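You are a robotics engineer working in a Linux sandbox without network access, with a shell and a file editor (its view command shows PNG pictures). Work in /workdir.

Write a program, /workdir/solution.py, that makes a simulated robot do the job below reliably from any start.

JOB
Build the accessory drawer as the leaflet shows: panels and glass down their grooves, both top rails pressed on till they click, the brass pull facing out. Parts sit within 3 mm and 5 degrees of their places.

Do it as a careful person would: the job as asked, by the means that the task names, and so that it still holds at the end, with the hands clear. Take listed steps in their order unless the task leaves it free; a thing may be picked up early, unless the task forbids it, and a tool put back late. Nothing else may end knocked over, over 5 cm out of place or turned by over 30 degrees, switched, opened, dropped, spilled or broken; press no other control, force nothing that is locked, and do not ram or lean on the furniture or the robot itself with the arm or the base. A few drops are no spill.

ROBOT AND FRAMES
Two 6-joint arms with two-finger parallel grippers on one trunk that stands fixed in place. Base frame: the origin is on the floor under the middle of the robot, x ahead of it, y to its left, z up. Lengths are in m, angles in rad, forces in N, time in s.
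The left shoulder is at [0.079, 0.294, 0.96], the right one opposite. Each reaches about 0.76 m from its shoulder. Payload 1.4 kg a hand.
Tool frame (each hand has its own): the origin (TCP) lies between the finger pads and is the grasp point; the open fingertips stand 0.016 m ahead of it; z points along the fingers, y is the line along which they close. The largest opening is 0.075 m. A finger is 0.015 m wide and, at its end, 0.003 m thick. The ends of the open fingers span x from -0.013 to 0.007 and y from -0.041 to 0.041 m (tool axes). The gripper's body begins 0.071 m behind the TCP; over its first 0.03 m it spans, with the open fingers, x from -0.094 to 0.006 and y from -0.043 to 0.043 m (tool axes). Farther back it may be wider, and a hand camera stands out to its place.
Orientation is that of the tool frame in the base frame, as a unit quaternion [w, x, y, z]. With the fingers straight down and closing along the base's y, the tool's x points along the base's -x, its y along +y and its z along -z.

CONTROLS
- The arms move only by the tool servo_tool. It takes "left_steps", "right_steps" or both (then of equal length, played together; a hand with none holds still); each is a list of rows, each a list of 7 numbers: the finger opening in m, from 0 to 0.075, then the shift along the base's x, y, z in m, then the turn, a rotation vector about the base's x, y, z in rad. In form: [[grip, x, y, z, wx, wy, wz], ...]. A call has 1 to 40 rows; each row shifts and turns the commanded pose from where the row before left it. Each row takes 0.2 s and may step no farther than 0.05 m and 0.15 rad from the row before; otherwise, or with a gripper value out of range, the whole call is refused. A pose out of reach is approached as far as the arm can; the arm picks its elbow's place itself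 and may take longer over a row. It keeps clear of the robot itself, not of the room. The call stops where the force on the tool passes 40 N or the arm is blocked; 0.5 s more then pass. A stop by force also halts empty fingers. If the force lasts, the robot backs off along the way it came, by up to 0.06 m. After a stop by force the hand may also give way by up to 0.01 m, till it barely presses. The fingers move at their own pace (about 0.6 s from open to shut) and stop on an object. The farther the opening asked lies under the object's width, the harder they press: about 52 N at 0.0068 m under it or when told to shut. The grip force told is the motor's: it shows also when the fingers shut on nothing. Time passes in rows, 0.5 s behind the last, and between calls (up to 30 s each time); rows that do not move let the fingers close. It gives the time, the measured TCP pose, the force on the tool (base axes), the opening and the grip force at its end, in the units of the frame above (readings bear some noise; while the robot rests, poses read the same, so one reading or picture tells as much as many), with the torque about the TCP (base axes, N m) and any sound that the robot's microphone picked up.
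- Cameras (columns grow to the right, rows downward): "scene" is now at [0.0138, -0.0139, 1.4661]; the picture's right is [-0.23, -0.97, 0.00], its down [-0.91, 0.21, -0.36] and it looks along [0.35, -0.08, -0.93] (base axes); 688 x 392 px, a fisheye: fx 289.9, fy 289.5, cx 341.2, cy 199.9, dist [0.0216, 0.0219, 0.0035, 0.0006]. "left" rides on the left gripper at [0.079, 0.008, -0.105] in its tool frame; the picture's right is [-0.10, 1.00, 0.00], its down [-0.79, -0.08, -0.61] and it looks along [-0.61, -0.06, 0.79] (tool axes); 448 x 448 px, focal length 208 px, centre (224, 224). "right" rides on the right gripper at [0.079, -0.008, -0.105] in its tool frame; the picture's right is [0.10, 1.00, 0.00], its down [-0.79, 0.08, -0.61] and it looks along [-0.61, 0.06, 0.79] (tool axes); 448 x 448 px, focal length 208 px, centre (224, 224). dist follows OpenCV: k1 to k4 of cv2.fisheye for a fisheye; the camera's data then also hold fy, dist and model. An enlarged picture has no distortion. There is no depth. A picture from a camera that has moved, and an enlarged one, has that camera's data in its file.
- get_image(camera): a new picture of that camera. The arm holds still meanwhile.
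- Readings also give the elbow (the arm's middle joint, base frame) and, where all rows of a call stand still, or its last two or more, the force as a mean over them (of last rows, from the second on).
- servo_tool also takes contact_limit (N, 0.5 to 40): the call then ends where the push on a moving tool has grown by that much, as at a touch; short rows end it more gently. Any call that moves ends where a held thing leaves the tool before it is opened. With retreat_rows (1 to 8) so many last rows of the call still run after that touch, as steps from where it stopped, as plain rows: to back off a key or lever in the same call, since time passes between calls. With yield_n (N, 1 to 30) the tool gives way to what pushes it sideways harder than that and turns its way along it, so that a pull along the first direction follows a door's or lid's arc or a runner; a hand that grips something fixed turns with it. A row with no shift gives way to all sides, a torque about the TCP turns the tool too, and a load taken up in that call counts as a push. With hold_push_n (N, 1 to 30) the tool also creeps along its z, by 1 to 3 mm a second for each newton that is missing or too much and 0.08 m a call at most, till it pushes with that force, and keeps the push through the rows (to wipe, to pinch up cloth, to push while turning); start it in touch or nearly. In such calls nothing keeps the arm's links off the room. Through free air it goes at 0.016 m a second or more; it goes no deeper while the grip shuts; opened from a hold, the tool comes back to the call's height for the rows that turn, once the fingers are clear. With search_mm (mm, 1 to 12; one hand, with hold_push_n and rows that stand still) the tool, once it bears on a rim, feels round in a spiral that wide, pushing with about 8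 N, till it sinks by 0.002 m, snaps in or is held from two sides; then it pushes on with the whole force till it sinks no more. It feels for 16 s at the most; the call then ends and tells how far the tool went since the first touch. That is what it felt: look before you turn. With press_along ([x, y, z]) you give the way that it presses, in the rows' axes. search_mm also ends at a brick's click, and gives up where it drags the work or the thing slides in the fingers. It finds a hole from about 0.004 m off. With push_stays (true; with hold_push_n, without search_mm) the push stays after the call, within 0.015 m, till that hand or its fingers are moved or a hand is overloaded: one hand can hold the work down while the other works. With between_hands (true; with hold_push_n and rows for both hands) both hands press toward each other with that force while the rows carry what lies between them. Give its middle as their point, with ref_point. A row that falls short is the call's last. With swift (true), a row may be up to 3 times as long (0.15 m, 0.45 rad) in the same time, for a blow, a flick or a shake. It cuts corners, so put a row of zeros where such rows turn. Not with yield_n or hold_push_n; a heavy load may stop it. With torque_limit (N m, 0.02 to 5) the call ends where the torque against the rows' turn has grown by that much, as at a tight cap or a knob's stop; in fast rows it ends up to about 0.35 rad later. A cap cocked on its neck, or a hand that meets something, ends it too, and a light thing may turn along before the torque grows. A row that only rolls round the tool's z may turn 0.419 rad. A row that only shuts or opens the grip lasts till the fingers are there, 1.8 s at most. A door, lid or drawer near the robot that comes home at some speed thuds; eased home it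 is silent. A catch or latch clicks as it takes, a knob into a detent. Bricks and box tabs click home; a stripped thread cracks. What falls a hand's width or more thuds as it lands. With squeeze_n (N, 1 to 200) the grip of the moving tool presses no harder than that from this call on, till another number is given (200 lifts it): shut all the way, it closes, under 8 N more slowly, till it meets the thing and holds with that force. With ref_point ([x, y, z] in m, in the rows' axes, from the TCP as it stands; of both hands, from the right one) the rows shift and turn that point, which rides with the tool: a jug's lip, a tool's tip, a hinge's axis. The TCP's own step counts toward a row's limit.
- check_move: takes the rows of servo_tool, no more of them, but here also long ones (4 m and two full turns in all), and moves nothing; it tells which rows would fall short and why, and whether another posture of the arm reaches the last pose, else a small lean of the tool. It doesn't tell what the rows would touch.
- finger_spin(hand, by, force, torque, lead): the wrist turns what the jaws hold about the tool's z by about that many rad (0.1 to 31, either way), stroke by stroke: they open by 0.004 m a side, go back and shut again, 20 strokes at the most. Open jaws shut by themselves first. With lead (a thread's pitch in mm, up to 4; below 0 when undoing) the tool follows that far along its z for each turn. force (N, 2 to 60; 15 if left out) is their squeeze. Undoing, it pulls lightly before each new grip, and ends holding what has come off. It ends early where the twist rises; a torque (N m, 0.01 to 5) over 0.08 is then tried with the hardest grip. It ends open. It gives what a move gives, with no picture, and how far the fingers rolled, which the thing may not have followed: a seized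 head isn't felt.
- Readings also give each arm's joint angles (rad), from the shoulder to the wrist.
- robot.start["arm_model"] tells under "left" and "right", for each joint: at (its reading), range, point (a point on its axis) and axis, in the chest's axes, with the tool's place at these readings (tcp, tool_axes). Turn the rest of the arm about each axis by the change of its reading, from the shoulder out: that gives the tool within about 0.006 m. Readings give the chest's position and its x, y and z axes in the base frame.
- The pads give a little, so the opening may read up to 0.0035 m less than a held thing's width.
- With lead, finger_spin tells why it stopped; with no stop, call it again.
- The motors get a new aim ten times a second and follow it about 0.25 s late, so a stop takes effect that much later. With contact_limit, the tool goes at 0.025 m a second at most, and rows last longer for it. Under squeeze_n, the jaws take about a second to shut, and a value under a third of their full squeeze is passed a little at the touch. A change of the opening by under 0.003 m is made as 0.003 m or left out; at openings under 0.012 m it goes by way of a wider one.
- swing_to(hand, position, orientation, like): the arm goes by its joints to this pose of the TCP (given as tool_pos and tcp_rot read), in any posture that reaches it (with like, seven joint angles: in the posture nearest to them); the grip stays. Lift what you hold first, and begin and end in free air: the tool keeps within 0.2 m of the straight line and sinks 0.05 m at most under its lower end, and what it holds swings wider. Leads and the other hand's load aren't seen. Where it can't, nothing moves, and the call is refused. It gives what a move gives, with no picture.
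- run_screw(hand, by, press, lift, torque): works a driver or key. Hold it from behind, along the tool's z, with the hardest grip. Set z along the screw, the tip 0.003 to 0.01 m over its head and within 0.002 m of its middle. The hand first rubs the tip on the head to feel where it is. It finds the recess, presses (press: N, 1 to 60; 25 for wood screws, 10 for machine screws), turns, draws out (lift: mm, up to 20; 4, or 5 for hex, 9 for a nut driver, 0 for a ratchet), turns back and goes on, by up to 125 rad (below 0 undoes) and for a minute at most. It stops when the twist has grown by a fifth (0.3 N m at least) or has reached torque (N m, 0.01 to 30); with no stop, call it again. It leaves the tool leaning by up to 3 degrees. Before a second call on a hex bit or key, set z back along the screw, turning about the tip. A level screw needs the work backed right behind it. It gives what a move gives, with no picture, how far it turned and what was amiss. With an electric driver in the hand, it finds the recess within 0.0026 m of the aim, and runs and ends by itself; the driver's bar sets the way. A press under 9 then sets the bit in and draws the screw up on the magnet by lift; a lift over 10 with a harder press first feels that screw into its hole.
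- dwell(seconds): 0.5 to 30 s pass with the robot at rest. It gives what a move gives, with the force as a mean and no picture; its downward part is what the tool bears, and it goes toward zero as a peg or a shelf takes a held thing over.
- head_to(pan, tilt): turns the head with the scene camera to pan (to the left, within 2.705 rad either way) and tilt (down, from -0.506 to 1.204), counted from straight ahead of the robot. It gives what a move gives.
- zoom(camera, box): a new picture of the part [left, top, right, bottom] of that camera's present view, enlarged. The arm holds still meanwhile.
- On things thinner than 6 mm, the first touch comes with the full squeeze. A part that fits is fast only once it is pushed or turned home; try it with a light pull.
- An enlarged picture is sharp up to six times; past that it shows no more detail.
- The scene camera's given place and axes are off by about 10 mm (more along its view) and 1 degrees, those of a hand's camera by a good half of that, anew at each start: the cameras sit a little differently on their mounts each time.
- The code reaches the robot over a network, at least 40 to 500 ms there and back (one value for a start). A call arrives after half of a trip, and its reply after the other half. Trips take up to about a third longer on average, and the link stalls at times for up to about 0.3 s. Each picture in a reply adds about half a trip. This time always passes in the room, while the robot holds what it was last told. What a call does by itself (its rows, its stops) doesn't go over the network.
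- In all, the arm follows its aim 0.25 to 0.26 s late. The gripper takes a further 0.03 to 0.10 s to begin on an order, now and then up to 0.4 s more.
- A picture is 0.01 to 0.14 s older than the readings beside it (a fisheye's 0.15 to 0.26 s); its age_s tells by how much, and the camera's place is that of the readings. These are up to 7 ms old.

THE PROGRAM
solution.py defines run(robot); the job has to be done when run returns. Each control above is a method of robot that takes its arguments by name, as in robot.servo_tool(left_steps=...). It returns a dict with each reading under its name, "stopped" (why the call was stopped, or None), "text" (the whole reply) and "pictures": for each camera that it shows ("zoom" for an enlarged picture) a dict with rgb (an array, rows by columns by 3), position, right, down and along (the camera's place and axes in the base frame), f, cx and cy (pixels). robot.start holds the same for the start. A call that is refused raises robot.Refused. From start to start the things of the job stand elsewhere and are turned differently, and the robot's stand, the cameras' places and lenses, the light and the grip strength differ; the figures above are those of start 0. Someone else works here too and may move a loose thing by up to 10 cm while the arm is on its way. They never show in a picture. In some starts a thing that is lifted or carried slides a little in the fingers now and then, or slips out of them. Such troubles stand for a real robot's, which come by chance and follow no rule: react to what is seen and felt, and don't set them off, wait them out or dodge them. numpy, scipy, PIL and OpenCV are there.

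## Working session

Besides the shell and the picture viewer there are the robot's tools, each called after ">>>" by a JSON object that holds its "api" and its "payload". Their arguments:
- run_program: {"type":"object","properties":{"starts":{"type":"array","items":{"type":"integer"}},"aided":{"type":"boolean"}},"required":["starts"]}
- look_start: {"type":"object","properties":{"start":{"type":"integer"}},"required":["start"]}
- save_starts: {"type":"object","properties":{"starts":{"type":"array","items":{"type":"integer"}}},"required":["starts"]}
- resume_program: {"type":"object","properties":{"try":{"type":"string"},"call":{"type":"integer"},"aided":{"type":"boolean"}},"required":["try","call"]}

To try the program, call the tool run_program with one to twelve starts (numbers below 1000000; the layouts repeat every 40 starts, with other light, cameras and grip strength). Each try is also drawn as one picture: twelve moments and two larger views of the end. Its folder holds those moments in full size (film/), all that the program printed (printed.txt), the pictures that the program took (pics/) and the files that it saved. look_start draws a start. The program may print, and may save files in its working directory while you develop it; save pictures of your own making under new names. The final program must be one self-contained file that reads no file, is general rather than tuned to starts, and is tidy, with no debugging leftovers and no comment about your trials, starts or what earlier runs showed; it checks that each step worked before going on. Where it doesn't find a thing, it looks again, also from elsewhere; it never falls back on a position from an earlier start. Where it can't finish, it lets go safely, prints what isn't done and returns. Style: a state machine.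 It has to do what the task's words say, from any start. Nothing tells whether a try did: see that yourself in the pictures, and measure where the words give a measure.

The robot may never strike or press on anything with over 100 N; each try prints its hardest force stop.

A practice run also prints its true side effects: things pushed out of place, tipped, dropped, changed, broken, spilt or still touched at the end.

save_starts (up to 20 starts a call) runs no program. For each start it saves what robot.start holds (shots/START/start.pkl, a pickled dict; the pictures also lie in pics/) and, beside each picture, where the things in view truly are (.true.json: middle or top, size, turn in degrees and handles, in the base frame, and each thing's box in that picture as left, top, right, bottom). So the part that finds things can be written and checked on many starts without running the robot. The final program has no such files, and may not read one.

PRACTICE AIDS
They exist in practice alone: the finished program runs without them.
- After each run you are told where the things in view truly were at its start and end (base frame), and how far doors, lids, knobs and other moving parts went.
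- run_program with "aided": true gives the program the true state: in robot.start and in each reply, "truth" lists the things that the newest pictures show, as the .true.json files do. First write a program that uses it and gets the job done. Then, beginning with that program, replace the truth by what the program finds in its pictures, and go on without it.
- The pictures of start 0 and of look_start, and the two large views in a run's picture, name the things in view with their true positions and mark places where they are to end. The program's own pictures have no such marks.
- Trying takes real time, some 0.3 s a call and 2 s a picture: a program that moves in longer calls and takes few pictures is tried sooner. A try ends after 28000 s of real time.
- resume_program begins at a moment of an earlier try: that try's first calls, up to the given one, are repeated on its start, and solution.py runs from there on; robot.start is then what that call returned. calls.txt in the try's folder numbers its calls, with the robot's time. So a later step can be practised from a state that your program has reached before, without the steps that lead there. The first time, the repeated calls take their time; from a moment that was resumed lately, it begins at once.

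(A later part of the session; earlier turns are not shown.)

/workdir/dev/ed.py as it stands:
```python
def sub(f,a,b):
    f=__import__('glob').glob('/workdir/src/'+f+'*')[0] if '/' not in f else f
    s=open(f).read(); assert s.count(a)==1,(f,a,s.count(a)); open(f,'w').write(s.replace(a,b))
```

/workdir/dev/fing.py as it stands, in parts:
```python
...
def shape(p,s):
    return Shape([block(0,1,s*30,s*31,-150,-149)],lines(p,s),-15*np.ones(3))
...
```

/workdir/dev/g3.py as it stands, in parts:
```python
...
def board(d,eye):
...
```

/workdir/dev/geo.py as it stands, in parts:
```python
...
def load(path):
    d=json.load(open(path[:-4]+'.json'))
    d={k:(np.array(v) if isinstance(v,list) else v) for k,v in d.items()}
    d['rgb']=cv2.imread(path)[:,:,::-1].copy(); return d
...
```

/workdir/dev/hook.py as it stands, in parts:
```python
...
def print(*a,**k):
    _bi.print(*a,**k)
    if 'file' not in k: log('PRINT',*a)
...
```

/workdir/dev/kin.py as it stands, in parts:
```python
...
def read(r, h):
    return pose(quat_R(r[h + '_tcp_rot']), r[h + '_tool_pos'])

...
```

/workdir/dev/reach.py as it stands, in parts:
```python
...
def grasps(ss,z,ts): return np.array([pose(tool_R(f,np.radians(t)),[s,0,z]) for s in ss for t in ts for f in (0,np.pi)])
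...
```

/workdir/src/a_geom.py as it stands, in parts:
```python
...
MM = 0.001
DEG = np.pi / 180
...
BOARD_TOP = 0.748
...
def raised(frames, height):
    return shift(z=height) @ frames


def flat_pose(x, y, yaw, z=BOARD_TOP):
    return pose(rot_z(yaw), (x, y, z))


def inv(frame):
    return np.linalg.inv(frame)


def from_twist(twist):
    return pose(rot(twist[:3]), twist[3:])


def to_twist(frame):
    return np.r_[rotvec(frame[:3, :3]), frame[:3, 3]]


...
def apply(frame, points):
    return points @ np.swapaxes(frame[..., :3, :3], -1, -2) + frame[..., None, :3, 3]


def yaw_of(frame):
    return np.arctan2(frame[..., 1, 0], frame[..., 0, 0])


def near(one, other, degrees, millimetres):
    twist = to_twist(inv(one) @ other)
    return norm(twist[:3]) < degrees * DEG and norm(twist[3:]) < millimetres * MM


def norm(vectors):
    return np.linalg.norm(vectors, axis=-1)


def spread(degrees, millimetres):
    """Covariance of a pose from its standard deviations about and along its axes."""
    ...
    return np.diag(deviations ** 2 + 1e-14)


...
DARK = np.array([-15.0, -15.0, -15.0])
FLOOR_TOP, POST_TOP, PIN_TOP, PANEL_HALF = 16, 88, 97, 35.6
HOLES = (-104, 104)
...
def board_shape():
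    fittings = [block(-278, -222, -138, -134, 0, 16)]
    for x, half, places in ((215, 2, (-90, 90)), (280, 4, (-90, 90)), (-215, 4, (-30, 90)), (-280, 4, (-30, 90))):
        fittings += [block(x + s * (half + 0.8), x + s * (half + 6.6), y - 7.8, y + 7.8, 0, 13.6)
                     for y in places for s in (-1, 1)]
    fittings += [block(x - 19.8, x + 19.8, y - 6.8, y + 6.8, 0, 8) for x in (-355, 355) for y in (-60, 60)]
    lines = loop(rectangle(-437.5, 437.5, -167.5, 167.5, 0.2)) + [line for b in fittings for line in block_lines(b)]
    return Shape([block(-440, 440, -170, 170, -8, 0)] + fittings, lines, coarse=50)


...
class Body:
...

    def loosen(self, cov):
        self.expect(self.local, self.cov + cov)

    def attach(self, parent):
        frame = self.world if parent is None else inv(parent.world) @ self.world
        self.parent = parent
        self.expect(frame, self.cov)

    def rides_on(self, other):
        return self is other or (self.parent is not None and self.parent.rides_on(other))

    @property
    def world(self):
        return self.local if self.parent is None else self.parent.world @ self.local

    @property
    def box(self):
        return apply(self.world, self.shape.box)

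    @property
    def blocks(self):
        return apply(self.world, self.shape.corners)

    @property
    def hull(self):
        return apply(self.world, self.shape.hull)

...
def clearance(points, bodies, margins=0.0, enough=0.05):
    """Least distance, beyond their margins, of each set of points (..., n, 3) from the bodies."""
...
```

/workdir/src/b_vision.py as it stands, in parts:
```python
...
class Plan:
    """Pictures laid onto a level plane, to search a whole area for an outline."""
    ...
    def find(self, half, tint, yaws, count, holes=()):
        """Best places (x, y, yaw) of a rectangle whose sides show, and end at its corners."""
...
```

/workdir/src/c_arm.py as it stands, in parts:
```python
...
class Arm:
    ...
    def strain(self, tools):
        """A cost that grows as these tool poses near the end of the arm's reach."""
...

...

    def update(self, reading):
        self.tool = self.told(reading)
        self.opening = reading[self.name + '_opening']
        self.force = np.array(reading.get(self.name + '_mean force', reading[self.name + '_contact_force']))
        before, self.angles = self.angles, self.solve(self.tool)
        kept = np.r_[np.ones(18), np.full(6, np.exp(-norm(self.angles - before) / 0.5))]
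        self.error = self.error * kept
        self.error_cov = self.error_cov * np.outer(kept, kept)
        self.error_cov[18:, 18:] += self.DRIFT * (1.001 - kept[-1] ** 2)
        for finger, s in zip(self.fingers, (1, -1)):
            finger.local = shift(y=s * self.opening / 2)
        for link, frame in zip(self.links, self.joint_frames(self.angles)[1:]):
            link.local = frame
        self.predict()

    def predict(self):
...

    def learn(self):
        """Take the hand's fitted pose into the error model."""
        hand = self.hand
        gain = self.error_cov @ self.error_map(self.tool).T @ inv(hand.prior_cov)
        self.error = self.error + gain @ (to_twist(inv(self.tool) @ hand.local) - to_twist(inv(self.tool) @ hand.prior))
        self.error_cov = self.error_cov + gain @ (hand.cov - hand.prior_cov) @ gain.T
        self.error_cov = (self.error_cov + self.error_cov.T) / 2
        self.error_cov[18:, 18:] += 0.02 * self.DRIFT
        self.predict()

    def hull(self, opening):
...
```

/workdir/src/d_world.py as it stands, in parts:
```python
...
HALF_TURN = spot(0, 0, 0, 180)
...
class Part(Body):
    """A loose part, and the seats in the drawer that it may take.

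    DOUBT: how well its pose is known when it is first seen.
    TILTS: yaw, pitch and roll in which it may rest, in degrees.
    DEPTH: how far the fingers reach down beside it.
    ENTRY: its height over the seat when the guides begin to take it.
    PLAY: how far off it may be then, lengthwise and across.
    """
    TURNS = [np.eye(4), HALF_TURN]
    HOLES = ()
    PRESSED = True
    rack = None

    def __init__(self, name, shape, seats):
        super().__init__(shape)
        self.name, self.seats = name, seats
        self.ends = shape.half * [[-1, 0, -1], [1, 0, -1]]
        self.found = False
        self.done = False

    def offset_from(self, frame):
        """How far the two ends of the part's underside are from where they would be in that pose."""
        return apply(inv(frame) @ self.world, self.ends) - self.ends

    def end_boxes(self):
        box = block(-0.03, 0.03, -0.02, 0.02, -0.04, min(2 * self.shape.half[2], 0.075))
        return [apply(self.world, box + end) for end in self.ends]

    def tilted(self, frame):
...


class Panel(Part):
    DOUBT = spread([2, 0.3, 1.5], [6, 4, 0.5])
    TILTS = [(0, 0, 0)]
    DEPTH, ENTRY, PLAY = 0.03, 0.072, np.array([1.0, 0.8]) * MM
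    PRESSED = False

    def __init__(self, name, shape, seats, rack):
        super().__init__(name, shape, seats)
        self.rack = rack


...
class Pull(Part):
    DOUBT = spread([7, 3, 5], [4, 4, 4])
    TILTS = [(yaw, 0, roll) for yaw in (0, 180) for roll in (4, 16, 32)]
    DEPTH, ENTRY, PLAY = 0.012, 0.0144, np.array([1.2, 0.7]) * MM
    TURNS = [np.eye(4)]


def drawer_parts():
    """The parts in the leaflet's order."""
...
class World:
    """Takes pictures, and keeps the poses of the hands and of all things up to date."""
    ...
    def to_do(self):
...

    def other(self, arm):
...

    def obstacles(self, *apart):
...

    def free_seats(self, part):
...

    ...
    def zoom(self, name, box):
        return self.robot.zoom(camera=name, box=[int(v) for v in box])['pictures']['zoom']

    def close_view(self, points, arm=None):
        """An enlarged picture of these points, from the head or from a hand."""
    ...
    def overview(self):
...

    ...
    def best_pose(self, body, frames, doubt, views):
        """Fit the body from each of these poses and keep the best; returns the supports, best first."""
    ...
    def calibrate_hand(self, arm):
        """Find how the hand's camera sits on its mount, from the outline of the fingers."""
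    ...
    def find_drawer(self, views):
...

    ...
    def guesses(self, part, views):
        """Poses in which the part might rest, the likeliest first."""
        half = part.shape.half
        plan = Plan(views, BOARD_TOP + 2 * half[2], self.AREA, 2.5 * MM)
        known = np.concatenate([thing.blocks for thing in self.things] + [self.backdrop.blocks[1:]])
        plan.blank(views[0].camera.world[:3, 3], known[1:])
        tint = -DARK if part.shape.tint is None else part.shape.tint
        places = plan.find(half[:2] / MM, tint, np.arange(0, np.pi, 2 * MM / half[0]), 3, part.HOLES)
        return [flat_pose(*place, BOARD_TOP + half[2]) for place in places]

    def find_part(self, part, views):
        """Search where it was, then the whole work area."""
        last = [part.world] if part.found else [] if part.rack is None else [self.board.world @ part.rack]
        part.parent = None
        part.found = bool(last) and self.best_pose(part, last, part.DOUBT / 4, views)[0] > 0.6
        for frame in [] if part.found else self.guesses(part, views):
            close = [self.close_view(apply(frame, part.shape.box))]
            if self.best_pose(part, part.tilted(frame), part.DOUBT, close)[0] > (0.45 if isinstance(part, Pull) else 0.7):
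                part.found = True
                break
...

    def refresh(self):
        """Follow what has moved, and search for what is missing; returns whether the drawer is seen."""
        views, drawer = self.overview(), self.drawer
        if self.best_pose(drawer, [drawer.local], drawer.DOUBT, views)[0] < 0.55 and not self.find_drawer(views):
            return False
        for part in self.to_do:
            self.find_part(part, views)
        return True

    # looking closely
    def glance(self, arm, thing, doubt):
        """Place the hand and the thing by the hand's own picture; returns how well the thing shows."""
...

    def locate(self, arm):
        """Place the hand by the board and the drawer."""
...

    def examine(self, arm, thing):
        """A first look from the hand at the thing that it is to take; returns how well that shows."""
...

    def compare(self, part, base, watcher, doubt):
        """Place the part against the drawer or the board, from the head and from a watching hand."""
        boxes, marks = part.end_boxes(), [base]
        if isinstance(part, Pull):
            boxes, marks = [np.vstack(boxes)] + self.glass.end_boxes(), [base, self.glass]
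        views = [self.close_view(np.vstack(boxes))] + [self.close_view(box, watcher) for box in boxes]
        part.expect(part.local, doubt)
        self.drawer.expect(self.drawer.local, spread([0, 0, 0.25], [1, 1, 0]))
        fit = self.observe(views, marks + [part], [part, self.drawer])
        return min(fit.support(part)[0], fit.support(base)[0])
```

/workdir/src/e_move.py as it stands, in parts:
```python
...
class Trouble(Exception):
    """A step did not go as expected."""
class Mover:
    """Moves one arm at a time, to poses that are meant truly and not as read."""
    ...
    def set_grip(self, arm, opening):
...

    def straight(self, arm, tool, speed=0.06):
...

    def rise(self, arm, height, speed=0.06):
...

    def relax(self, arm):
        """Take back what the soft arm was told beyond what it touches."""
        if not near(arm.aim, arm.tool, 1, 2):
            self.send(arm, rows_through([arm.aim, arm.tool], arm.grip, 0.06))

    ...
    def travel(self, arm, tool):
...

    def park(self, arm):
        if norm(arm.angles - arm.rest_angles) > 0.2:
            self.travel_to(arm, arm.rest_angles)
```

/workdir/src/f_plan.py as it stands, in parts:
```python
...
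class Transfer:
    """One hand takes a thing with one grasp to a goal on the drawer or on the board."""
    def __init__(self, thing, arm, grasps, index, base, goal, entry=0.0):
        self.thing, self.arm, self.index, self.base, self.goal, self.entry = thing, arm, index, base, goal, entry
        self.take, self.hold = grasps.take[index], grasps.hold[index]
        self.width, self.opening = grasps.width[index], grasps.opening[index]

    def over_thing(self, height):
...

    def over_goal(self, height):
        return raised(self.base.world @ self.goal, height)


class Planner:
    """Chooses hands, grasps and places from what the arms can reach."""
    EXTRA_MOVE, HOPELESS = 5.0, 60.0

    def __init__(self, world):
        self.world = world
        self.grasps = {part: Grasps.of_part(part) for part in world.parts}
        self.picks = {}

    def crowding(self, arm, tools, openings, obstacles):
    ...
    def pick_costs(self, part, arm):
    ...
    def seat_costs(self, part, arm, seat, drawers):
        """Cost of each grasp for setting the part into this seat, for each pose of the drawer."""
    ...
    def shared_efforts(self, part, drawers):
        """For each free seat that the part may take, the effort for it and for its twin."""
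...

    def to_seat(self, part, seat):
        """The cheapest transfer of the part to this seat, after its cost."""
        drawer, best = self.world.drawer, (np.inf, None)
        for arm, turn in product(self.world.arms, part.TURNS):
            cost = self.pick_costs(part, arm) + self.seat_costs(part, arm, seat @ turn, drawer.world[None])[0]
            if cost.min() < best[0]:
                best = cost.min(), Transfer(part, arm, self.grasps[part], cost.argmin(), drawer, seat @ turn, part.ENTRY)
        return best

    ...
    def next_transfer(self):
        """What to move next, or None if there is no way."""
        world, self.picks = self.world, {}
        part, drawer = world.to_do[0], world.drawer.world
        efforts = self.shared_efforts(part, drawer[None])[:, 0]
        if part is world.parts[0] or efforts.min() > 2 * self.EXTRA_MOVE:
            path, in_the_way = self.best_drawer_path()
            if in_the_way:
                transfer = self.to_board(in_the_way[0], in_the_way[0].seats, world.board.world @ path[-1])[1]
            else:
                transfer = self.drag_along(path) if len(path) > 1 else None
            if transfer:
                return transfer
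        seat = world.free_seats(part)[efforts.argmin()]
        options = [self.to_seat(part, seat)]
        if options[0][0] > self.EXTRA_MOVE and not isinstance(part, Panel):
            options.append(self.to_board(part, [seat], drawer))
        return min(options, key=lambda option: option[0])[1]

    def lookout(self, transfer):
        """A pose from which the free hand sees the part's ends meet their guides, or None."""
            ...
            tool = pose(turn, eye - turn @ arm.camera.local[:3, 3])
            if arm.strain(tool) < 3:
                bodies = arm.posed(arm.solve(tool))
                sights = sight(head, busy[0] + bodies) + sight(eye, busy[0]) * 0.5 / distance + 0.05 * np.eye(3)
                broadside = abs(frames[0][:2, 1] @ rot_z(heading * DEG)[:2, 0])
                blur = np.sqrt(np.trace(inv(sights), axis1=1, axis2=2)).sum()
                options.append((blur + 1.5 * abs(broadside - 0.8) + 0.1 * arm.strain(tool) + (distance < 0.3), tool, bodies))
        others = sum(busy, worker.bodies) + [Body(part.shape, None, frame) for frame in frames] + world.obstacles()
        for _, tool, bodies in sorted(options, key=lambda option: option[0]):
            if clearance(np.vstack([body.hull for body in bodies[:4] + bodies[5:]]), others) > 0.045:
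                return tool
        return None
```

```bash
cd /workdir && cp -r src /tmp/src_014 && cat > /tmp/e.py <<'E'
exec(open('dev/ed.py').read())
sub('c_', """    def learn(self):""", """    def loosen(self, cov):
        self.error_cov[18:, 18:] += cov
        self.predict()

    def learn(self):""")
sub('c_', """        self.error_cov[18:, 18:] += 0.02 * self.DRIFT
        self.predict()
""", """        self.loosen(0.02 * self.DRIFT)
""")
sub('c_', """    @property
    def rest_angles(self):
        return np.array([1.25 * self.side, -0.35, 1.85, 1.2, 0.0, 0.0])
""", """    @property
    def rest_angles(self):
        return np.array([1.25 * self.side, -0.35, 1.85, 1.2, 0.0, 0.0])

    @property
    def parked(self):
        return norm(self.angles - self.rest_angles) < 0.2
""")
# world
sub('d_', """    PLAY: how far off it may be then, lengthwise and across.
    \"\"\"
    TURNS = [np.eye(4), HALF_TURN]
    HOLES = ()
    PRESSED = True
    rack = None
""", """    PLAY: how far off it may be then, lengthwise and across.
    SURE: the share of its edges that must show for it to count as found.
    \"\"\"
    TURNS = [np.eye(4), HALF_TURN]
    HOLES = ()
    PRESSED = True
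    SURE = 0.7
    rack = None
""")
sub('d_', """    def end_boxes(self):""", """    def in_guides(self, frame):
        \"\"\"Whether the part is on its way down to that pose, or there.\"\"\"
        offset = self.offset_from(frame)
        return abs(offset[:, :2]).max() < 0.004 and -0.004 < offset[:, 2].max() < self.ENTRY - 0.004

    def end_boxes(self):""")
sub('d_', """    TILTS = [(0, 0, 0)]
    DEPTH, ENTRY, PLAY = 0.03, 0.072, np.array([1.0, 0.8]) * MM
    PRESSED = False
""", """    TILTS = [(0, 0, 0), (0, 0, 6), (0, 0, -6)]
    DEPTH, ENTRY, PLAY = 0.03, 0.072, np.array([1.0, 0.8]) * MM
    PRESSED = False
    SURE = 0.6
""")
sub('d_', """    TURNS = [np.eye(4)]

""", """    TURNS = [np.eye(4)]
    SURE = 0.45

""")
sub('d_', """    def update(self, reading):
        self.clicks += any(word in str(reading.get('heard')) for word in ('snap', 'click'))
        for arm in self.arms:
""", """    def listen(self, reply):
        self.clicks += any(word in str(reply.get('heard')) for word in ('snap', 'click'))
        return reply

    def update(self, reading):
        self.listen(reading)
        for arm in self.arms:
""")
sub('d_', """return self.robot.zoom(camera=name, box=[int(v) for v in box])['pictures']['zoom']""",
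 """return self.listen(self.robot.zoom(camera=name, box=[int(v) for v in box]))['pictures']['zoom']""")
sub('d_', """        half = part.shape.half
        plan = Plan(views, BOARD_TOP + 2 * half[2], self.AREA, 2.5 * MM)
""", """        if part.rack is not None:
            yield self.board.world @ part.rack
        half = part.shape.half
        plan = Plan(views, BOARD_TOP + 2 * half[2], self.AREA, 2.5 * MM)
""")
sub('d_', """        places = plan.find(half[:2] / MM, tint, np.arange(0, np.pi, 2 * MM / half[0]), 3, part.HOLES)
        return [flat_pose(*place, BOARD_TOP + half[2]) for place in places]

    def find_part(self, part, views):
        \"\"\"Search where it was, then the whole work area.\"\"\"
        last = [part.world] if part.found else [] if part.rack is None else [self.board.world @ part.rack]
        part.parent = None
        part.found = bool(last) and self.best_pose(part, last, part.DOUBT / 4, views)[0] > 0.6
        for frame in [] if part.found else self.guesses(part, views):
            close = [self.close_view(apply(frame, part.shape.box))]
            if self.best_pose(part, part.tilted(frame), part.DOUBT, close)[0] > (0.45 if isinstance(part, Pull) else 0.7):
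""", """        for place in plan.find(half[:2] / MM, tint, np.arange(0, np.pi, 2 * MM / half[0]), 3, part.HOLES):
            yield flat_pose(*place, BOARD_TOP + half[2])

    def find_part(self, part, views, arm=None):
        \"\"\"Search where it was and in a seat below that, then the whole work area.\"\"\"
        part.attach(None)
        seats = [self.drawer.world @ seat for seat in self.free_seats(part)]
        last = [part.world] + [seat for seat in seats if norm((seat - part.world)[:2, 3]) < 0.015]
        part.found = part.found and self.best_pose(part, last, part.DOUBT / 4, views)[0] > 0.6
        for frame in [] if part.found else self.guesses(part, views):
            close = [self.close_view(apply(frame, part.shape.box), arm)]
            if self.best_pose(part, part.tilted(frame), part.DOUBT, close)[0] > part.SURE:
""")
sub('d_', """    def refresh(self):
        \"\"\"Follow what has moved, and search for what is missing; returns whether the drawer is seen.\"\"\"
        views, drawer = self.overview(), self.drawer
        if self.best_pose(drawer, [drawer.local], drawer.DOUBT, views)[0] < 0.55 and not self.find_drawer(views):
            return False
        for part in self.to_do:
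            self.find_part(part, views)
        return True
""", """    def follow_drawer(self, views):
        drawer, last = self.drawer, self.drawer.local
        if self.best_pose(drawer, [last], drawer.DOUBT, views)[0] > 0.55 or self.find_drawer(views):
            return True
        drawer.local = last
        return False

    def refresh(self):
        \"\"\"Follow what has moved, and search for what is missing; returns whether the drawer is seen.\"\"\"
        views = self.overview()
        if not self.follow_drawer(views):
            return False
        for part in self.to_do:
            if not any(arm.load is part for arm in self.arms):
                self.find_part(part, views)
        return True
""")
sub('d_', """    def compare(self, part, base, watcher, doubt):
        \"\"\"Place the part against the drawer or the board, from the head and from a watching hand.\"\"\"
        boxes, marks = part.end_boxes(), [base]
        if isinstance(part, Pull):
            boxes, marks = [np.vstack(boxes)] + self.glass.end_boxes(), [base, self.glass]
        views = [self.close_view(np.vstack(boxes))] + [self.close_view(box, watcher) for box in boxes]
""", """    def compare(self, part, base, worker, watcher, doubt):
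        \"\"\"Place the part against the drawer or the board, from the head and from a watching hand.\"\"\"
        boxes, marks, views = part.end_boxes(), [base], []
        if isinstance(part, Pull):
            boxes, marks = [np.vstack(boxes)] + self.glass.end_boxes(), [base, self.glass]
            views = [self.close_view(boxes[0], worker)]
            worker.loosen(doubt)
        views += [self.close_view(np.vstack(boxes))] + [self.close_view(box, watcher) for box in boxes]
""")
# mover
sub('e_', """    def relax(self, arm):""", """    def lift_clear(self, arm):
        \"\"\"Raise the load straight out of whatever stands around it.\"\"\"
        heights = np.arange(0.035, 0.12, 0.02)
        free = clearance(arm.load.hull + heights[:, None, None] * [0, 0, 1], self.world.obstacles(arm.hand))
        self.rise(arm, heights[np.minimum(free, 0.008).argmax()])

    def let_go(self, arm, opening):
        \"\"\"Open the fingers and draw them up.\"\"\"
        self.relax(arm)
        if arm.load:
            arm.load.attach(None)
        arm.load = None
        self.set_grip(arm, opening)
        above = raised(arm.hand.world, 0.055)
        self.straight(arm, above)
        if not near(above, arm.hand.world, 10, 12):
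            self.straight(arm, above)
        arm.aim = arm.tool

    def relax(self, arm):""")
sub('e_', """        if norm(arm.angles - arm.rest_angles) > 0.2:
""", """        if not arm.parked:
""")
# planner
sub('f_', """        self.thing, self.arm, self.index, self.base, self.goal, self.entry = thing, arm, index, base, goal, entry
""", """        self.thing, self.arm, self.index, self.base, self.goal, self.entry = thing, arm, index, base, goal, entry
        self.origin = thing.world
""")
sub('f_', """        return raised(self.base.world @ self.goal, height)
""", """        return raised(self.base.world @ self.goal, height)

    def turn_back(self, board):
        \"\"\"Make the part's rack, or the place that it came from, the goal.\"\"\"
        self.base, self.goal, self.entry = board, self.thing.rack, RACK_TOP * MM
        if self.goal is None:
            self.goal, self.entry = inv(board.world) @ self.origin, 0.0

    @property
    def gripped(self):
        return max(self.width - 3.5 * MM, self.width / 4) < self.arm.opening < self.width + 1.5 * MM
""")
sub('a_', "FLOOR_TOP, POST_TOP, PIN_TOP, PANEL_HALF = 16, 88, 97, 35.6", "FLOOR_TOP, POST_TOP, PIN_TOP, PANEL_HALF, RACK_TOP = 16, 88, 97, 35.6, 13.6")
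sub('a_', "y + 7.8, 0, 13.6)", "y + 7.8, 0, RACK_TOP)")
sub('f_', """    def to_seat(self, part, seat):
        \"\"\"The cheapest transfer of the part to this seat, after its cost.\"\"\"
        drawer, best = self.world.drawer, (np.inf, None)
        for arm, turn in product(self.world.arms, part.TURNS):
            cost = self.pick_costs(part, arm) + self.seat_costs(part, arm, seat @ turn, drawer.world[None])[0]
            if cost.min() < best[0]:
                best = cost.min(), Transfer(part, arm, self.grasps[part], cost.argmin(), drawer, seat @ turn, part.ENTRY)
""", """    def to_seat(self, part, seats):
        \"\"\"The cheapest transfer of the part to one of these seats, after its cost.\"\"\"
        drawer, best = self.world.drawer, (np.inf, None)
        for arm, seat in product(self.world.arms, seats):
            cost = self.pick_costs(part, arm) + self.seat_costs(part, arm, seat, drawer.world[None])[0]
            if cost.min() < best[0]:
                best = cost.min(), Transfer(part, arm, self.grasps[part], cost.argmin(), drawer, seat, part.ENTRY)
""")
sub('f_', """        efforts = self.shared_efforts(part, drawer[None])[:, 0]
        if part is""", """        for seat, turn in product(world.free_seats(part), part.TURNS):
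            if part.in_guides(drawer @ seat @ turn):
                return self.to_seat(part, [seat @ turn])[1]
        efforts = self.shared_efforts(part, drawer[None])[:, 0]
        if part is""")
sub('f_', "options = [self.to_seat(part, seat)]", "options = [self.to_seat(part, seat @ part.TURNS)]")
sub('f_', """        for _, tool, bodies in sorted(options, key=lambda option: option[0]):
            if clearance(np.vstack([body.hull for body in bodies[:4] + bodies[5:]]), others) > 0.045:
                return tool
        return None
""", """        roomiest = (0.028, None)
        for _, tool, bodies in sorted(options, key=lambda option: option[0]):
            free = clearance(np.vstack([body.hull for body in bodies[:4] + bodies[5:]]), others)
            if free > 0.045:
                return tool
            if free > roomiest[0] + 0.002:
                roomiest = free, tool
        return roomiest[1]
""")
E
python3 /tmp/e.py && cat > src/g_job.py <<'E'
# ---------------------------------------------------------------- the state machine

class Job:
    """Each state is a method that returns the next state, or None at the end."""
    STEADY = spread(0.4, 0.8)
    ARRIVED = spread(0.8, 3)
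    SLID = spread([2, 5, 1.5], [5, 1.5, 4])
    PATIENCE = 8

    def __init__(self, robot):
        self.robot = robot
        self.world = World(robot)
        self.mover = Mover(self.world)
        self.planner = Planner(self.world)
        self.task = self.watcher = self.offset = None
        self.troubles = self.misses = 0

    def run(self):
        state = self.wake
        while state is not None:
            try:
                state = state()
            except (Trouble, self.robot.Refused) as trouble:
                print('%s: %s' % (state.__name__, trouble))
                self.troubles += 1
                state = self.recover if self.troubles < 2 * self.PATIENCE else None
        left = [part.name for part in self.world.to_do]
        print('Not done: %s.' % ', '.join(left) if left else 'The drawer is built.')

    # looking and deciding

    def wake(self):
        for arm in self.world.arms:
            calibrated = self.world.calibrate_hand(arm)
            self.mover.park(arm)
            if not calibrated:
                self.world.calibrate_hand(arm)
        return self.survey

    def survey(self):
        for pan, tilt in ((0, 1.06), (-0.15, 1.0), (0.1, 1.1)):
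            self.world.update(self.robot.head_to(pan=pan, tilt=tilt))
            if self.world.survey():
                return self.look_round
        print('The work board and the drawer floor were not found.')
        return None

    def look_round(self):
        for arm in sorted(self.world.arms, key=lambda arm: arm is not self.watcher):
            self.mover.park(arm)
        if self.troubles >= self.PATIENCE or not self.world.to_do:
            return None
        if not self.world.refresh():
            raise Trouble('the drawer is not to be seen')
        if not self.world.to_do[0].found:
            raise Trouble('the %s is not to be seen' % self.world.to_do[0].name)
        return self.plan

    def plan(self):
        self.task = self.planner.next_transfer()
        if self.task is None:
            raise Trouble('no hand can bring the %s to its place' % self.world.to_do[0].name)
        return self.approach

    # taking hold

    def approach(self):
        task, arm, thing = self.task, self.task.arm, self.task.thing
        self.mover.park(self.world.other(arm))
        arm.grip = task.opening
        self.mover.travel(arm, task.over_thing(thing.DEPTH + 0.04))
        if self.world.examine(arm, thing) < 0.45:
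            raise Trouble('the %s is not where it was seen' % thing.name)
        if near(task.origin, thing.world, 8, 12):
            return self.descend
        self.troubles += 0.5
        return self.plan

    def descend(self):
        task, arm, thing = self.task, self.task.arm, self.task.thing
        for height in (thing.DEPTH + 0.012, 0.001, 0, 0, 0):
            self.mover.straight(arm, task.over_thing(height))
            if self.world.glance(arm, thing, thing.DOUBT / 16) < 0.35:
                raise Trouble('the %s has moved' % thing.name)
            if near(task.over_thing(0), arm.hand.world, 3, 1 + 120 * thing.DEPTH):
                return self.grasp
        if near(task.over_thing(0), arm.hand.world, 5, 5):
            return self.grasp
        raise Trouble('the fingers do not get round the %s' % thing.name)

    def grasp(self):
        task, arm, thing = self.task, self.task.arm, self.task.thing
        self.mover.set_grip(arm, 0)
        if not task.gripped:
            raise Trouble('the fingers did not shut squarely on the %s' % thing.name)
        if thing is self.world.drawer:
            return self.drag
        begun = task.entry and thing.in_guides(task.over_goal(0))
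        slip = to_twist(inv(arm.hand.world) @ task.over_thing(0)) * [0, 1, 0, 1, 0, 1]
        thing.parent, thing.local, arm.load = arm.hand, from_twist(slip) @ inv(task.hold), thing
        return self.watch if begun else self.lift

    def drag(self):
        """Slide the drawer along its path, correcting each step by where it has got to."""
        world, arm, drawer = self.world, self.task.arm, self.world.drawer
        for step, frame in enumerate(world.board.world @ np.r_[self.task.goal[1:], self.task.goal[-1:]]):
            before = arm.hand.world
            self.mover.straight(arm, frame @ inv(drawer.world) @ before, 0.04)
            turn = yaw_of(arm.hand.world @ inv(before))
            drawer.local = flat_pose(*arm.hand.world[:2, 3], turn) @ inv(flat_pose(*before[:2, 3], 0)) @ drawer.local
            if step % 2 == 1:
                world.best_pose(drawer, [drawer.local], drawer.DOUBT, [world.close_view(drawer.box)])
            if not near(arm.aim, arm.tool, 25, 70):
                raise Trouble('the drawer does not follow the hand')
        return self.release

    def see_load(self, doubt):
        """Find how the part lies in the hand."""
        arm, part = self.task.arm, self.task.thing
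        if isinstance(part, Pull):
            self.world.locate(arm)
        if not self.task.gripped or self.world.glance(arm, part, doubt) < 0.3:
            raise Trouble('the %s does not show in the hand' % part.name)

    def lift(self):
        self.mover.lift_clear(self.task.arm)
        self.see_load(spread(2, 2))
        return self.carry

    # setting down

    def move_over_goal(self, height, speed=0.04):
        self.mover.straight(self.task.arm, self.task.over_goal(height) @ inv(self.task.thing.local), speed)

    def measure(self, doubt):
        """Find how far the part's ends are from the goal."""
        task, part = self.task, self.task.thing
        if self.world.compare(part, task.base, task.arm, self.watcher, doubt) < 0.5:
            if task.arm.load:
                self.see_load(self.SLID)
            self.world.locate(self.watcher)
            if self.world.compare(part, task.base, task.arm, self.watcher, 2 * self.ARRIVED) < 0.4:
                raise Trouble('the %s or its place is not where it should be' % part.name)
        self.offset = part.offset_from(task.over_goal(0))

    def carry(self):
        task = self.task
        self.mover.travel(task.arm, task.over_goal(task.entry + 0.028) @ inv(task.thing.local))
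        self.see_load(self.SLID)
        return self.watch if task.entry else self.lay_down

    def lay_down(self):
        for height in (0.008, 0.0):
            self.move_over_goal(height)
        return self.release

    def watch(self):
        tool, self.watcher = self.planner.lookout(self.task), self.task.arm
        if tool is not None:
            self.watcher = self.world.other(self.task.arm)
            self.watcher.grip = 0.075
            self.mover.travel(self.watcher, tool)
            self.world.locate(self.watcher)
        self.world.clicks = self.misses = 0
        return self.align

    def align(self):
        task, part = self.task, self.task.thing
        for attempt in range(12):
            self.measure(self.STEADY if attempt else self.ARRIVED)
            gaps = self.offset[:, 2] - task.entry
            if gaps.max() < -0.004 and part.in_guides(task.over_goal(0)):
                return self.lower
            roll = to_twist(inv(task.over_goal(0)) @ part.world)[0]
            error = max((abs(self.offset[:, :2]) / part.PLAY).max(), np.ptp(gaps) / (1.5 * MM), abs(roll) / DEG)
            if error < 1 + attempt / 8 and gaps.max() < 0.008:
                return self.enter
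            self.move_over_goal(task.entry + (0.0045 if error < 4 else 0.009))
        raise Trouble('the %s cannot be held over its place' % part.name)

    def enter(self):
        task = self.task
        for _ in range(2):
            heights = self.offset[:, 2]
            self.mover.rise(task.arm, task.entry - 0.009 - heights.mean(), 0.03)
            self.measure(2 * self.STEADY)
            if self.offset[:, 2].max() < task.entry - 0.004:
                return self.lower
            if self.offset[:, 2].max() > task.entry - 0.0012:
                break
        self.misses += 1
        if self.misses > 5:
            raise Trouble('the %s does not go in' % task.thing.name)
        self.mover.relax(task.arm)
        self.mover.rise(task.arm, task.entry + 0.008 - self.offset[:, 2].min())
        return self.align

    def lower(self):
        pressed = self.task.thing.PRESSED
        for _ in range(3):
            if self.offset[:, 2].max() < (0.003 if pressed else 0.0015):
                break
            self.mover.rise(self.task.arm, -self.offset[:, 2].mean() - 0.004, 0.04)
            self.measure(4 * self.STEADY)
        return self.press if pressed else self.release

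    def press(self):
        for force in (10, 19, 28):
            if not self.world.clicks:
                self.mover.press(self.task.arm, force)
        return self.release

    def release(self):
        self.mover.let_go(self.task.arm, self.task.opening)
        return self.check if self.task.base is self.world.drawer else self.look_round

    def check(self):
        part = self.task.thing
        self.measure(4 * self.STEADY)
        if (abs(self.offset) > np.array([2.8, 2, 2]) * MM).any():
            raise Trouble('the %s does not sit in its place' % part.name)
        if part.PRESSED and not self.world.clicks and self.offset[:, 2].mean() > 0.7 * MM:
            raise Trouble('the %s has not clicked home' % part.name)
        part.parent, part.local, part.done = self.world.drawer, self.task.goal, True
        self.troubles = 0
        return self.look_round

    # when something went wrong

    def recover(self):
        task = self.task
        if task and task.arm.load:
            self.mover.set_grip(task.arm, 0)
            if task.arm.opening > task.width / 4:
                return self.regain if self.troubles < self.PATIENCE else self.give_up
        if task and (task.arm.load or not task.arm.parked):
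            self.mover.let_go(task.arm, max(task.opening, task.arm.opening + 0.01 * (task.arm.grip == 0)))
        return self.look_round

    def regain(self):
        """With the part still in the hand: get clear, look again, and go on or take it back."""
        task, arm = self.task, self.task.arm
        self.mover.park(self.world.other(arm))
        self.mover.relax(arm)
        if clearance(arm.load.hull, self.world.obstacles(arm.hand)) < 0.015:
            self.mover.lift_clear(arm)
        self.world.refresh()
        self.see_load(6 * self.SLID)
        if self.troubles > 2 or np.isinf(arm.strain(task.over_goal(task.entry) @ inv(arm.load.local))):
            task.turn_back(self.world.board)
        return self.carry

    def give_up(self):
        """Set the part down where it came from."""
        task = self.task
        task.turn_back(self.world.board)
        self.mover.park(self.world.other(task.arm))
        self.mover.travel(task.arm, task.over_goal(0.04) @ inv(task.thing.local))
        return self.lay_down


def run(robot):
    Job(robot).run()
E
dev/mk && echo ok
```

```text
ok
```

>>> {"api": "run_program", "payload": {"starts": [5,7,1,3], "aided": true}}

```text
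start 5: the program ran to its end; ended at 422 s after 408 calls; force stops 0; side effects: none; picture: runs/015_start5/film.png
truly, at the start (base frame, m): drawer floor middle [0.429, -0.092, 0.796], turned -91.0 degrees; side panel middle [0.463, 0.123, 0.784], turned -91.0 degrees; side panel middle [0.463, 0.188, 0.784], turned -91.0 degrees; back panel middle [0.425, -0.372, 0.784], turned -1.0 degrees; glass pane middle [0.426, -0.307, 0.784], turned -1.0 degrees; brass pull middle [0.274, 0.118, 0.758], turned -154.0 degrees; top rail middle [0.459, 0.319, 0.758], turned 35.0 degrees; top rail middle [0.454, -0.451, 0.762], turned -105.0 degrees; grey work board middle [0.429, -0.092, 0.752], turned -91.0 degrees
truly, at the end (base frame, m): drawer floor middle [0.43, -0.092, 0.796], turned -91.0 degrees; side panel middle [0.428, -0.231, 0.8], turned -91.0 degrees; side panel middle [0.433, 0.047, 0.8], turned -91.0 degrees; back panel middle [0.529, -0.093, 0.8], turned 89.0 degrees; glass pane middle [0.331, -0.089, 0.8], turned 89.0 degrees; brass pull middle [0.324, -0.09, 0.824], turned -91.0 degrees; top rail middle [0.432, 0.047, 0.842], turned 89.0 degrees; top rail middle [0.428, -0.231, 0.842], turned -91.0 degrees
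The drawer is built.

start 7: the program ran to its end; ended at 851 s after 510 calls; force stops 0; side effects: none; picture: runs/015_start7/film.png
truly, at the start (base frame, m): drawer floor middle [0.455, -0.059, 0.796], turned -179.0 degrees; side panel middle [0.469, 0.13, 0.784], turned -90.0 degrees; side panel middle [0.468, 0.195, 0.784], turned -90.0 degrees; back panel middle [0.442, -0.365, 0.784], turned 0.0 degrees; glass pane middle [0.441, -0.3, 0.784], turned 0.0 degrees; brass pull middle [0.288, 0.243, 0.756], turned -69.0 degrees; top rail middle [0.438, 0.27, 0.762], turned -90.0 degrees; top rail middle [0.401, -0.491, 0.758], turned 47.0 degrees; grey work board middle [0.44, -0.085, 0.752], turned -90.0 degrees
truly, at the end (base frame, m): drawer floor middle [0.389, -0.086, 0.796], turned -137.0 degrees; side panel middle [0.287, -0.18, 0.8], turned -137.0 degrees; side panel middle [0.49, 0.009, 0.8], turned -137.0 degrees; back panel middle [0.457, -0.158, 0.8], turned 43.0 degrees; glass pane middle [0.322, -0.013, 0.8], turned 43.0 degrees; brass pull middle [0.317, -0.009, 0.824], turned -137.0 degrees; top rail middle [0.49, 0.009, 0.842], turned -137.0 degrees; top rail middle [0.287, -0.181, 0.842], turned 43.0 degrees
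align: the back panel or its place is not where it should be
check: the first side panel does not sit in its place
The drawer is built.

start 1: the program ran to its end; ended at 716 s after 467 calls; force stops 0; side effects: none; picture: runs/015_start1/film.png
truly, at the start (base frame, m): drawer floor middle [0.478, -0.057, 0.796], turned -87.0 degrees; side panel middle [0.458, 0.181, 0.784], turned -89.0 degrees; side panel middle [0.457, 0.246, 0.784], turned -89.0 degrees; back panel middle [0.437, -0.314, 0.784], turned 1.0 degrees; glass pane middle [0.436, -0.249, 0.784], turned 1.0 degrees; brass pull middle [0.256, -0.067, 0.755], turned -118.0 degrees; top rail middle [0.423, 0.38, 0.757], turned 125.0 degrees; top rail middle [0.444, -0.435, 0.759], turned 61.0 degrees; grey work board middle [0.432, -0.034, 0.752], turned -89.0 degrees
truly, at the end (base frame, m): drawer floor middle [0.436, -0.033, 0.796], turned -116.0 degrees; side panel middle [0.376, -0.159, 0.8], turned -116.0 degrees; side panel middle [0.498, 0.091, 0.8], turned -116.0 degrees; back panel middle [0.526, -0.076, 0.8], turned 64.0 degrees; glass pane middle [0.347, 0.009, 0.8], turned 64.0 degrees; brass pull middle [0.243, -0.06, 0.752], turned -117.0 degrees; top rail middle [0.497, 0.092, 0.842], turned 64.0 degrees; top rail middle [0.376, -0.159, 0.842], turned 64.0 degrees
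grasp: the fingers did not shut squarely on the brass pull
grasp: the fingers did not shut squarely on the brass pull
grasp: the fingers did not shut squarely on the brass pull
grasp: the fingers did not shut squarely on the brass pull
grasp: the fingers did not shut squarely on the brass pull
grasp: the fingers did not shut squarely on the brass pull
grasp: the fingers did not shut squarely on the brass pull
Not done: brass pull.

start 3: the program ran to its end; ended at 777 s after 688 calls; force stops 0; side effects: none; picture: runs/015_start3/film.png
truly, at the start (base frame, m): drawer floor middle [0.425, -0.141, 0.796], turned -91.0 degrees; side panel middle [0.457, 0.074, 0.784], turned -91.0 degrees; side panel middle [0.458, 0.139, 0.784], turned -91.0 degrees; back panel middle [0.422, -0.421, 0.784], turned -1.0 degrees; glass pane middle [0.423, -0.356, 0.784], turned -1.0 degrees; brass pull middle [0.269, -0.2, 0.756], turned -47.0 degrees; top rail middle [0.426, 0.286, 0.756], turned 124.0 degrees; top rail middle [0.386, -0.567, 0.754], turned 62.0 degrees; grey work board middle [0.425, -0.141, 0.752], turned -91.0 degrees; white lounge t-shirt middle [0.738, -0.233, 0.784], its own corners (two of the hem, then the upper outer ends) [[0.832, -0.225, 0.743], [0.728, -0.251, 0.742], [0.819, -0.104, 0.752], [0.807, -0.292, 0.741]], the middle of its top edge [0.628, -0.201, 0.745], 12% lying open
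truly, at the end (base frame, m): drawer floor middle [0.427, -0.14, 0.796], turned -91.0 degrees; side panel middle [0.425, -0.279, 0.8], turned -91.0 degrees; side panel middle [0.429, -0.001, 0.8], turned -91.0 degrees; back panel middle [0.525, -0.142, 0.8], turned 89.0 degrees; glass pane middle [0.327, -0.138, 0.8], turned 89.0 degrees; brass pull middle [0.269, -0.2, 0.756], turned -47.0 degrees; top rail middle [0.426, 0.287, 0.756], turned 124.0 degrees; top rail middle [0.387, -0.566, 0.754], turned 62.0 degrees
enter: the back panel does not go in
check: the back panel does not sit in its place
check: the back panel does not sit in its place
check: the back panel does not sit in its place
check: the glass pane does not sit in its place
check: the glass pane does not sit in its place
check: the glass pane does not sit in its place
check: the glass pane does not sit in its place
check: the glass pane does not sit in its place
check: the glass pane does not sit in its place
check: the glass pane does not sit in its place
check: the glass pane does not sit in its place
Not done: glass pane, first top rail, second top rail, brass pull.
```

```bash
cd /workdir; echo ---5; sed -n '/TASK brass pull/,$p' runs/015_start5/dbg.txt | sed -n '/ALIGN/,$p' | cut -c1-210; echo ---7; grep -n -B14 -A12 'PRINT align' runs/015_start7/dbg.txt | cut -c1-200;  grep -n -B16 -A3 'PRINT check' runs/015_start7/dbg.txt | cut -c1-200
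```

```text
---5
369 380s ALIGN
   374 obs l[0.04 0.97 0.20 deg 9.3 -5.7 -4.6 mm] r[0.30 2.07 1.27 deg 5.5 9.0 -1.1 mm] floor 0.84/0.82/0.88/0.91/0.92 pane 0.78/0.93/0.87/0.85/0.95 pull 0.71/0.58/0.75/0.71/0.00 d[-0.34 -0.97 0.44 deg 1.5 0.5 
      OFF [-2.8  1.3 52.9 -2.8  1.7 53.3] roll -1.7 lead [-0.  0.  0.] inhand [0.47 -2.57 1.03 deg 0.3 0.7 -0.1 mm]
   380 obs l[0.09 0.98 0.20 deg 9.3 -5.8 -4.4 mm] r[0.60 2.15 1.50 deg 6.5 9.1 -1.0 mm] floor 0.95/0.75/0.92/0.94/0.93 pane 0.68/0.95/0.90/0.89/0.95 pull 0.64/0.67/0.77/0.76/0.00 d[-0.11 -0.05 0.03 deg 0.2 0.1 
      OFF [ 0.4 -0.1 18.7  0.4 -0.2 18.7] roll -0.4 lead [0. 0. 1.] inhand [0.36 -2.62 1.05 deg 0.4 0.7 0.4 mm]
380 384s ENTER
   386 obs l[0.13 1.01 0.20 deg 8.9 -5.9 -5.0 mm] r[-0.01 1.73 1.45 deg 6.9 9.1 -1.2 mm] floor 0.95/0.75/0.96/0.97/0.96 pane 0.85/0.94/0.66/0.57/0.59 pull 0.66/0.72/0.79/0.80/0.00 d[-0.13 -0.15 0.07 deg 0.1 -0.
      OFF [1.1 0.5 6.1 1.1 0.6 5.8] roll -0.9 lead [-1.  1.  0.] inhand [0.23 -2.76 1.12 deg 0.5 0.7 0.4 mm]
386 386s LOWER
   392 obs l[0.08 1.04 0.13 deg 9.2 -5.9 -4.8 mm] r[0.51 2.17 1.42 deg 6.5 9.1 -1.1 mm] floor 0.92/0.72/0.88/0.91/0.82 pane 0.77/0.94/0.93/0.88/0.95 pull 0.63/0.00/0.77/0.77/0.50 d[-0.14 0.11 0.05 deg 0.1 0.1 0
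      OFF [-0.6  0.9  0.5 -0.6  1.   0.4] roll -0.3 lead [-1. -1. -4.] inhand [0.09 -2.65 1.17 deg 0.7 0.8 0.8 mm]
392 389s PRESS
   push 10 [0.75 1.29 8.68] (322.5 -83.7 837.0 | y-90.8 p4.9 r179.4)
   push 1 [0.37 1.11 4.7 ] (322.5 -83.7 837.5 | y-90.8 p4.9 r179.4)
   push 19 [ 0.3   1.14 15.05] (322.8 -83.6 836.1 | y-90.9 p4.9 r179.5)
   push 1 [0.1  1.19 6.24] (322.5 -83.7 837.4 | y-90.8 p4.9 r179.5)
   push 28 [-0.67  0.92 19.56] (322.6 -83.6 835.1 | y-90.7 p4.9 r179.7)
   push 1 [-1.34  0.38  7.85] (322.7 -83.8 837.1 | y-90.7 p4.9 r179.8)
398 405s RELEASE
   grip 0.0399
401 410s CHECK
   406 obs l[0.17 1.14 0.13 deg 9.0 -6.2 -5.5 mm] r[-0.18 1.98 1.40 deg 6.5 8.4 -1.1 mm] floor 0.98/0.83/0.94/0.96/0.94 pane 0.87/0.87/0.66/0.64/0.46 pull 0.82/0.58/0.82/0.85/0.33 d[0.47 0.15 0.01 deg -0.4 -1.7
      OFF [-0.1  0.3 -0.1 -0.1  0.4 -0.2] roll 0.8 lead [0. 0. 0.] inhand [1.24 -2.65 1.33 deg 3.0 -2.0 -55.2 mm]
406 410s LOOK_ROUND
PRINT The drawer is built.
---7
52-61 122s GRASP
53-   grip 0.0074
54-62 125s LIFT
55-   64 obs r[-1.05 -4.91 1.50 deg -2.9 -7.6 -0.5 mm] board 0.75 floor 0.66 panel 0.73 d[0.78 -0.23 0.01 deg 0.0 -1.8 -0.1 mm]
56-64 127s CARRY
57-   66 obs r[0.24 -5.08 1.33 deg -1.8 -1.6 0.9 mm] board 0.49 floor 0.91 panel 0.68 d[-3.29 1.19 0.29 deg 0.0 -2.0 -0.3 mm]
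58-66 133s WATCH
59-   lookout (451.3 9.7 920.0 | y90.0 p63.0 r180.0)
60-   68 obs l[0.38 0.11 2.65 deg -0.4 6.9 3.3 mm] board 0.76 floor 0.91 
61-68 140s ALIGN
62-   71 obs l[0.35 0.11 2.69 deg -0.4 7.1 3.3 mm] floor 0.87/0.87/0.90 panel 0.41/0.30/0.43 d[0.81 -1.12 -0.55 deg -1.1 4.0 -2.3 mm]
63-   72 obs r[0.26 -5.08 1.34 deg -1.9 -1.6 0.9 mm] board 0.50 floor 0.91 panel 0.68 d[-1.67 0.54 0.49 deg 0.0 -3.4 -2.7 mm]
64-   73 obs l[0.38 0.12 2.67 deg -0.5 7.2 3.4 mm] board 0.77 floor 0.89 
65-   76 obs l[0.39 0.12 2.69 deg -0.5 7.3 3.4 mm] floor 0.83/0.90/0.91 panel 0.42/0.28/0.44 d[2.08 -0.59 -0.47 deg -0.1 3.3 2.1 mm]
66:PRINT align: the back panel or its place is not where it should be
67-76 140s RECOVER
68-   grip 0.0072
69-77 150s REGAIN
70-   81 best drawer floor [0.9] (393.0 -91.2 748.0 | y-136.8 p0.0 r0.0)
71-   81 best first side panel [0.87] (474.3 124.8 783.7 | y0.2 p-0.0 r-0.1)
72-   81 best second side panel [0.83] (474.2 190.0 783.7 | y0.2 p-0.0 r-0.1)
73-   81 best glass pane [0.83] (445.8 -306.6 783.5 | y0.2 p-0.1 r-0.3)
74-   81 best first top rail [0.91] (444.6 265.5 760.4 | y179.9 p0.8 r-1.2)
75-   81 best second top rail [0.] (404.6 -498.9 757.1 | y137.2 p-4.5 r-7.1)
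76-   82 best second top rail [0.49 0.46 0.36] (262.8 -297.3 753.7 | y90.1 p0.1 r-30.2)
77-   83 best second top rail [0.56 0.54 0.42] (215.7 -271.5 753.4 | y89.5 p1.2 r-15.7)
78-   84 best second top rail [0.59 0.58 0.56] (201.4 -242.3 753.5 | y90.9 p-4.4 r-12.9)
142-      OFF [-0.5  0.4 77.2 -0.5  1.3 77.9] roll 0.1 lead [-1. -2. -2.] inhand [0.38 -0.03 -0.05 deg 0.6 -0.3 -3.8 mm]
143-   163 obs l[-0.26 1.14 3.43 deg -2.5 4.6 7.1 mm] floor 0.69/0.87/0.88 panel 0.85/0.81/0.97 d[-0.01 0.00 0.02 deg -0.0 0.0 0.1 mm]
144-      OFF [ 1.  -1.3 77.8  0.9 -0.8 79.2] roll -0.4 lead [-1. -2. -4.] inhand [0.37 -0.03 -0.04 deg 0.6 -0.3 -3.7 mm]
145-   167 obs l[-0.26 1.08 3.36 deg -2.2 4.2 7.1 mm] floor 0.69/0.86/0.88 panel 0.93/0.80/0.97 d[-0.05 -0.05 0.04 deg 0.1 -0.0 0.0 mm]
146-      OFF [ 0.7 -0.1 76.5  0.7 -1.  77.6] roll -0.3 lead [-1. -1. -4.] inhand [0.32 -0.08 -0.00 deg 0.7 -0.3 -3.7 mm]
147-167 278s ENTER
148-   171 obs l[-0.29 1.15 3.37 deg -1.9 4.9 6.9 mm] floor 0.72/0.87/0.81 panel 0.90/0.78/0.97 d[0.07 0.02 -0.01 deg -0.1 0.0 -0.0 mm]
149-      OFF [ 0.3  0.1 64.1  0.3 -0.6 64.5] roll 0.0 lead [-1. -1. -6.] inhand [0.40 -0.06 -0.01 deg 0.6 -0.3 -3.7 mm]
150-171 282s LOWER
151-   175 obs l[-0.41 0.67 3.50 deg -1.1 5.9 8.4 mm] floor 0.72/0.86/0.69 panel 0.00/0.91/0.94 d[-0.02 -0.02 0.03 deg 0.1 -0.0 0.1 mm]
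152-      OFF [ 1.4 -0.  -2.1  1.4 -0.5  0.4] roll 0.1 lead [ -0.  -0. -10.] inhand [0.37 -0.08 0.02 deg 0.7 -0.3 -3.6 mm]
153-175 288s RELEASE
154-   grip 0.0324
155-178 297s CHECK
156-   181 obs l[-0.30 0.92 3.53 deg -0.6 3.7 7.8 mm] floor 0.76/0.81/0.70 panel 0.94/0.67/0.62 d[0.14 0.35 0.03 deg -0.0 -0.1 0.9 mm]
157-      OFF [ 1.6  0.   0.2  1.6 -0.4  2.3] roll 0.1 lead [0. 0. 0.] inhand [0.50 0.23 0.12 deg -1.4 0.4 -59.1 mm]
158:PRINT check: the first side panel does not sit in its place
159-181 297s RECOVER
160-   grip 0.0324
161-183 304s LOOK_ROUND
```

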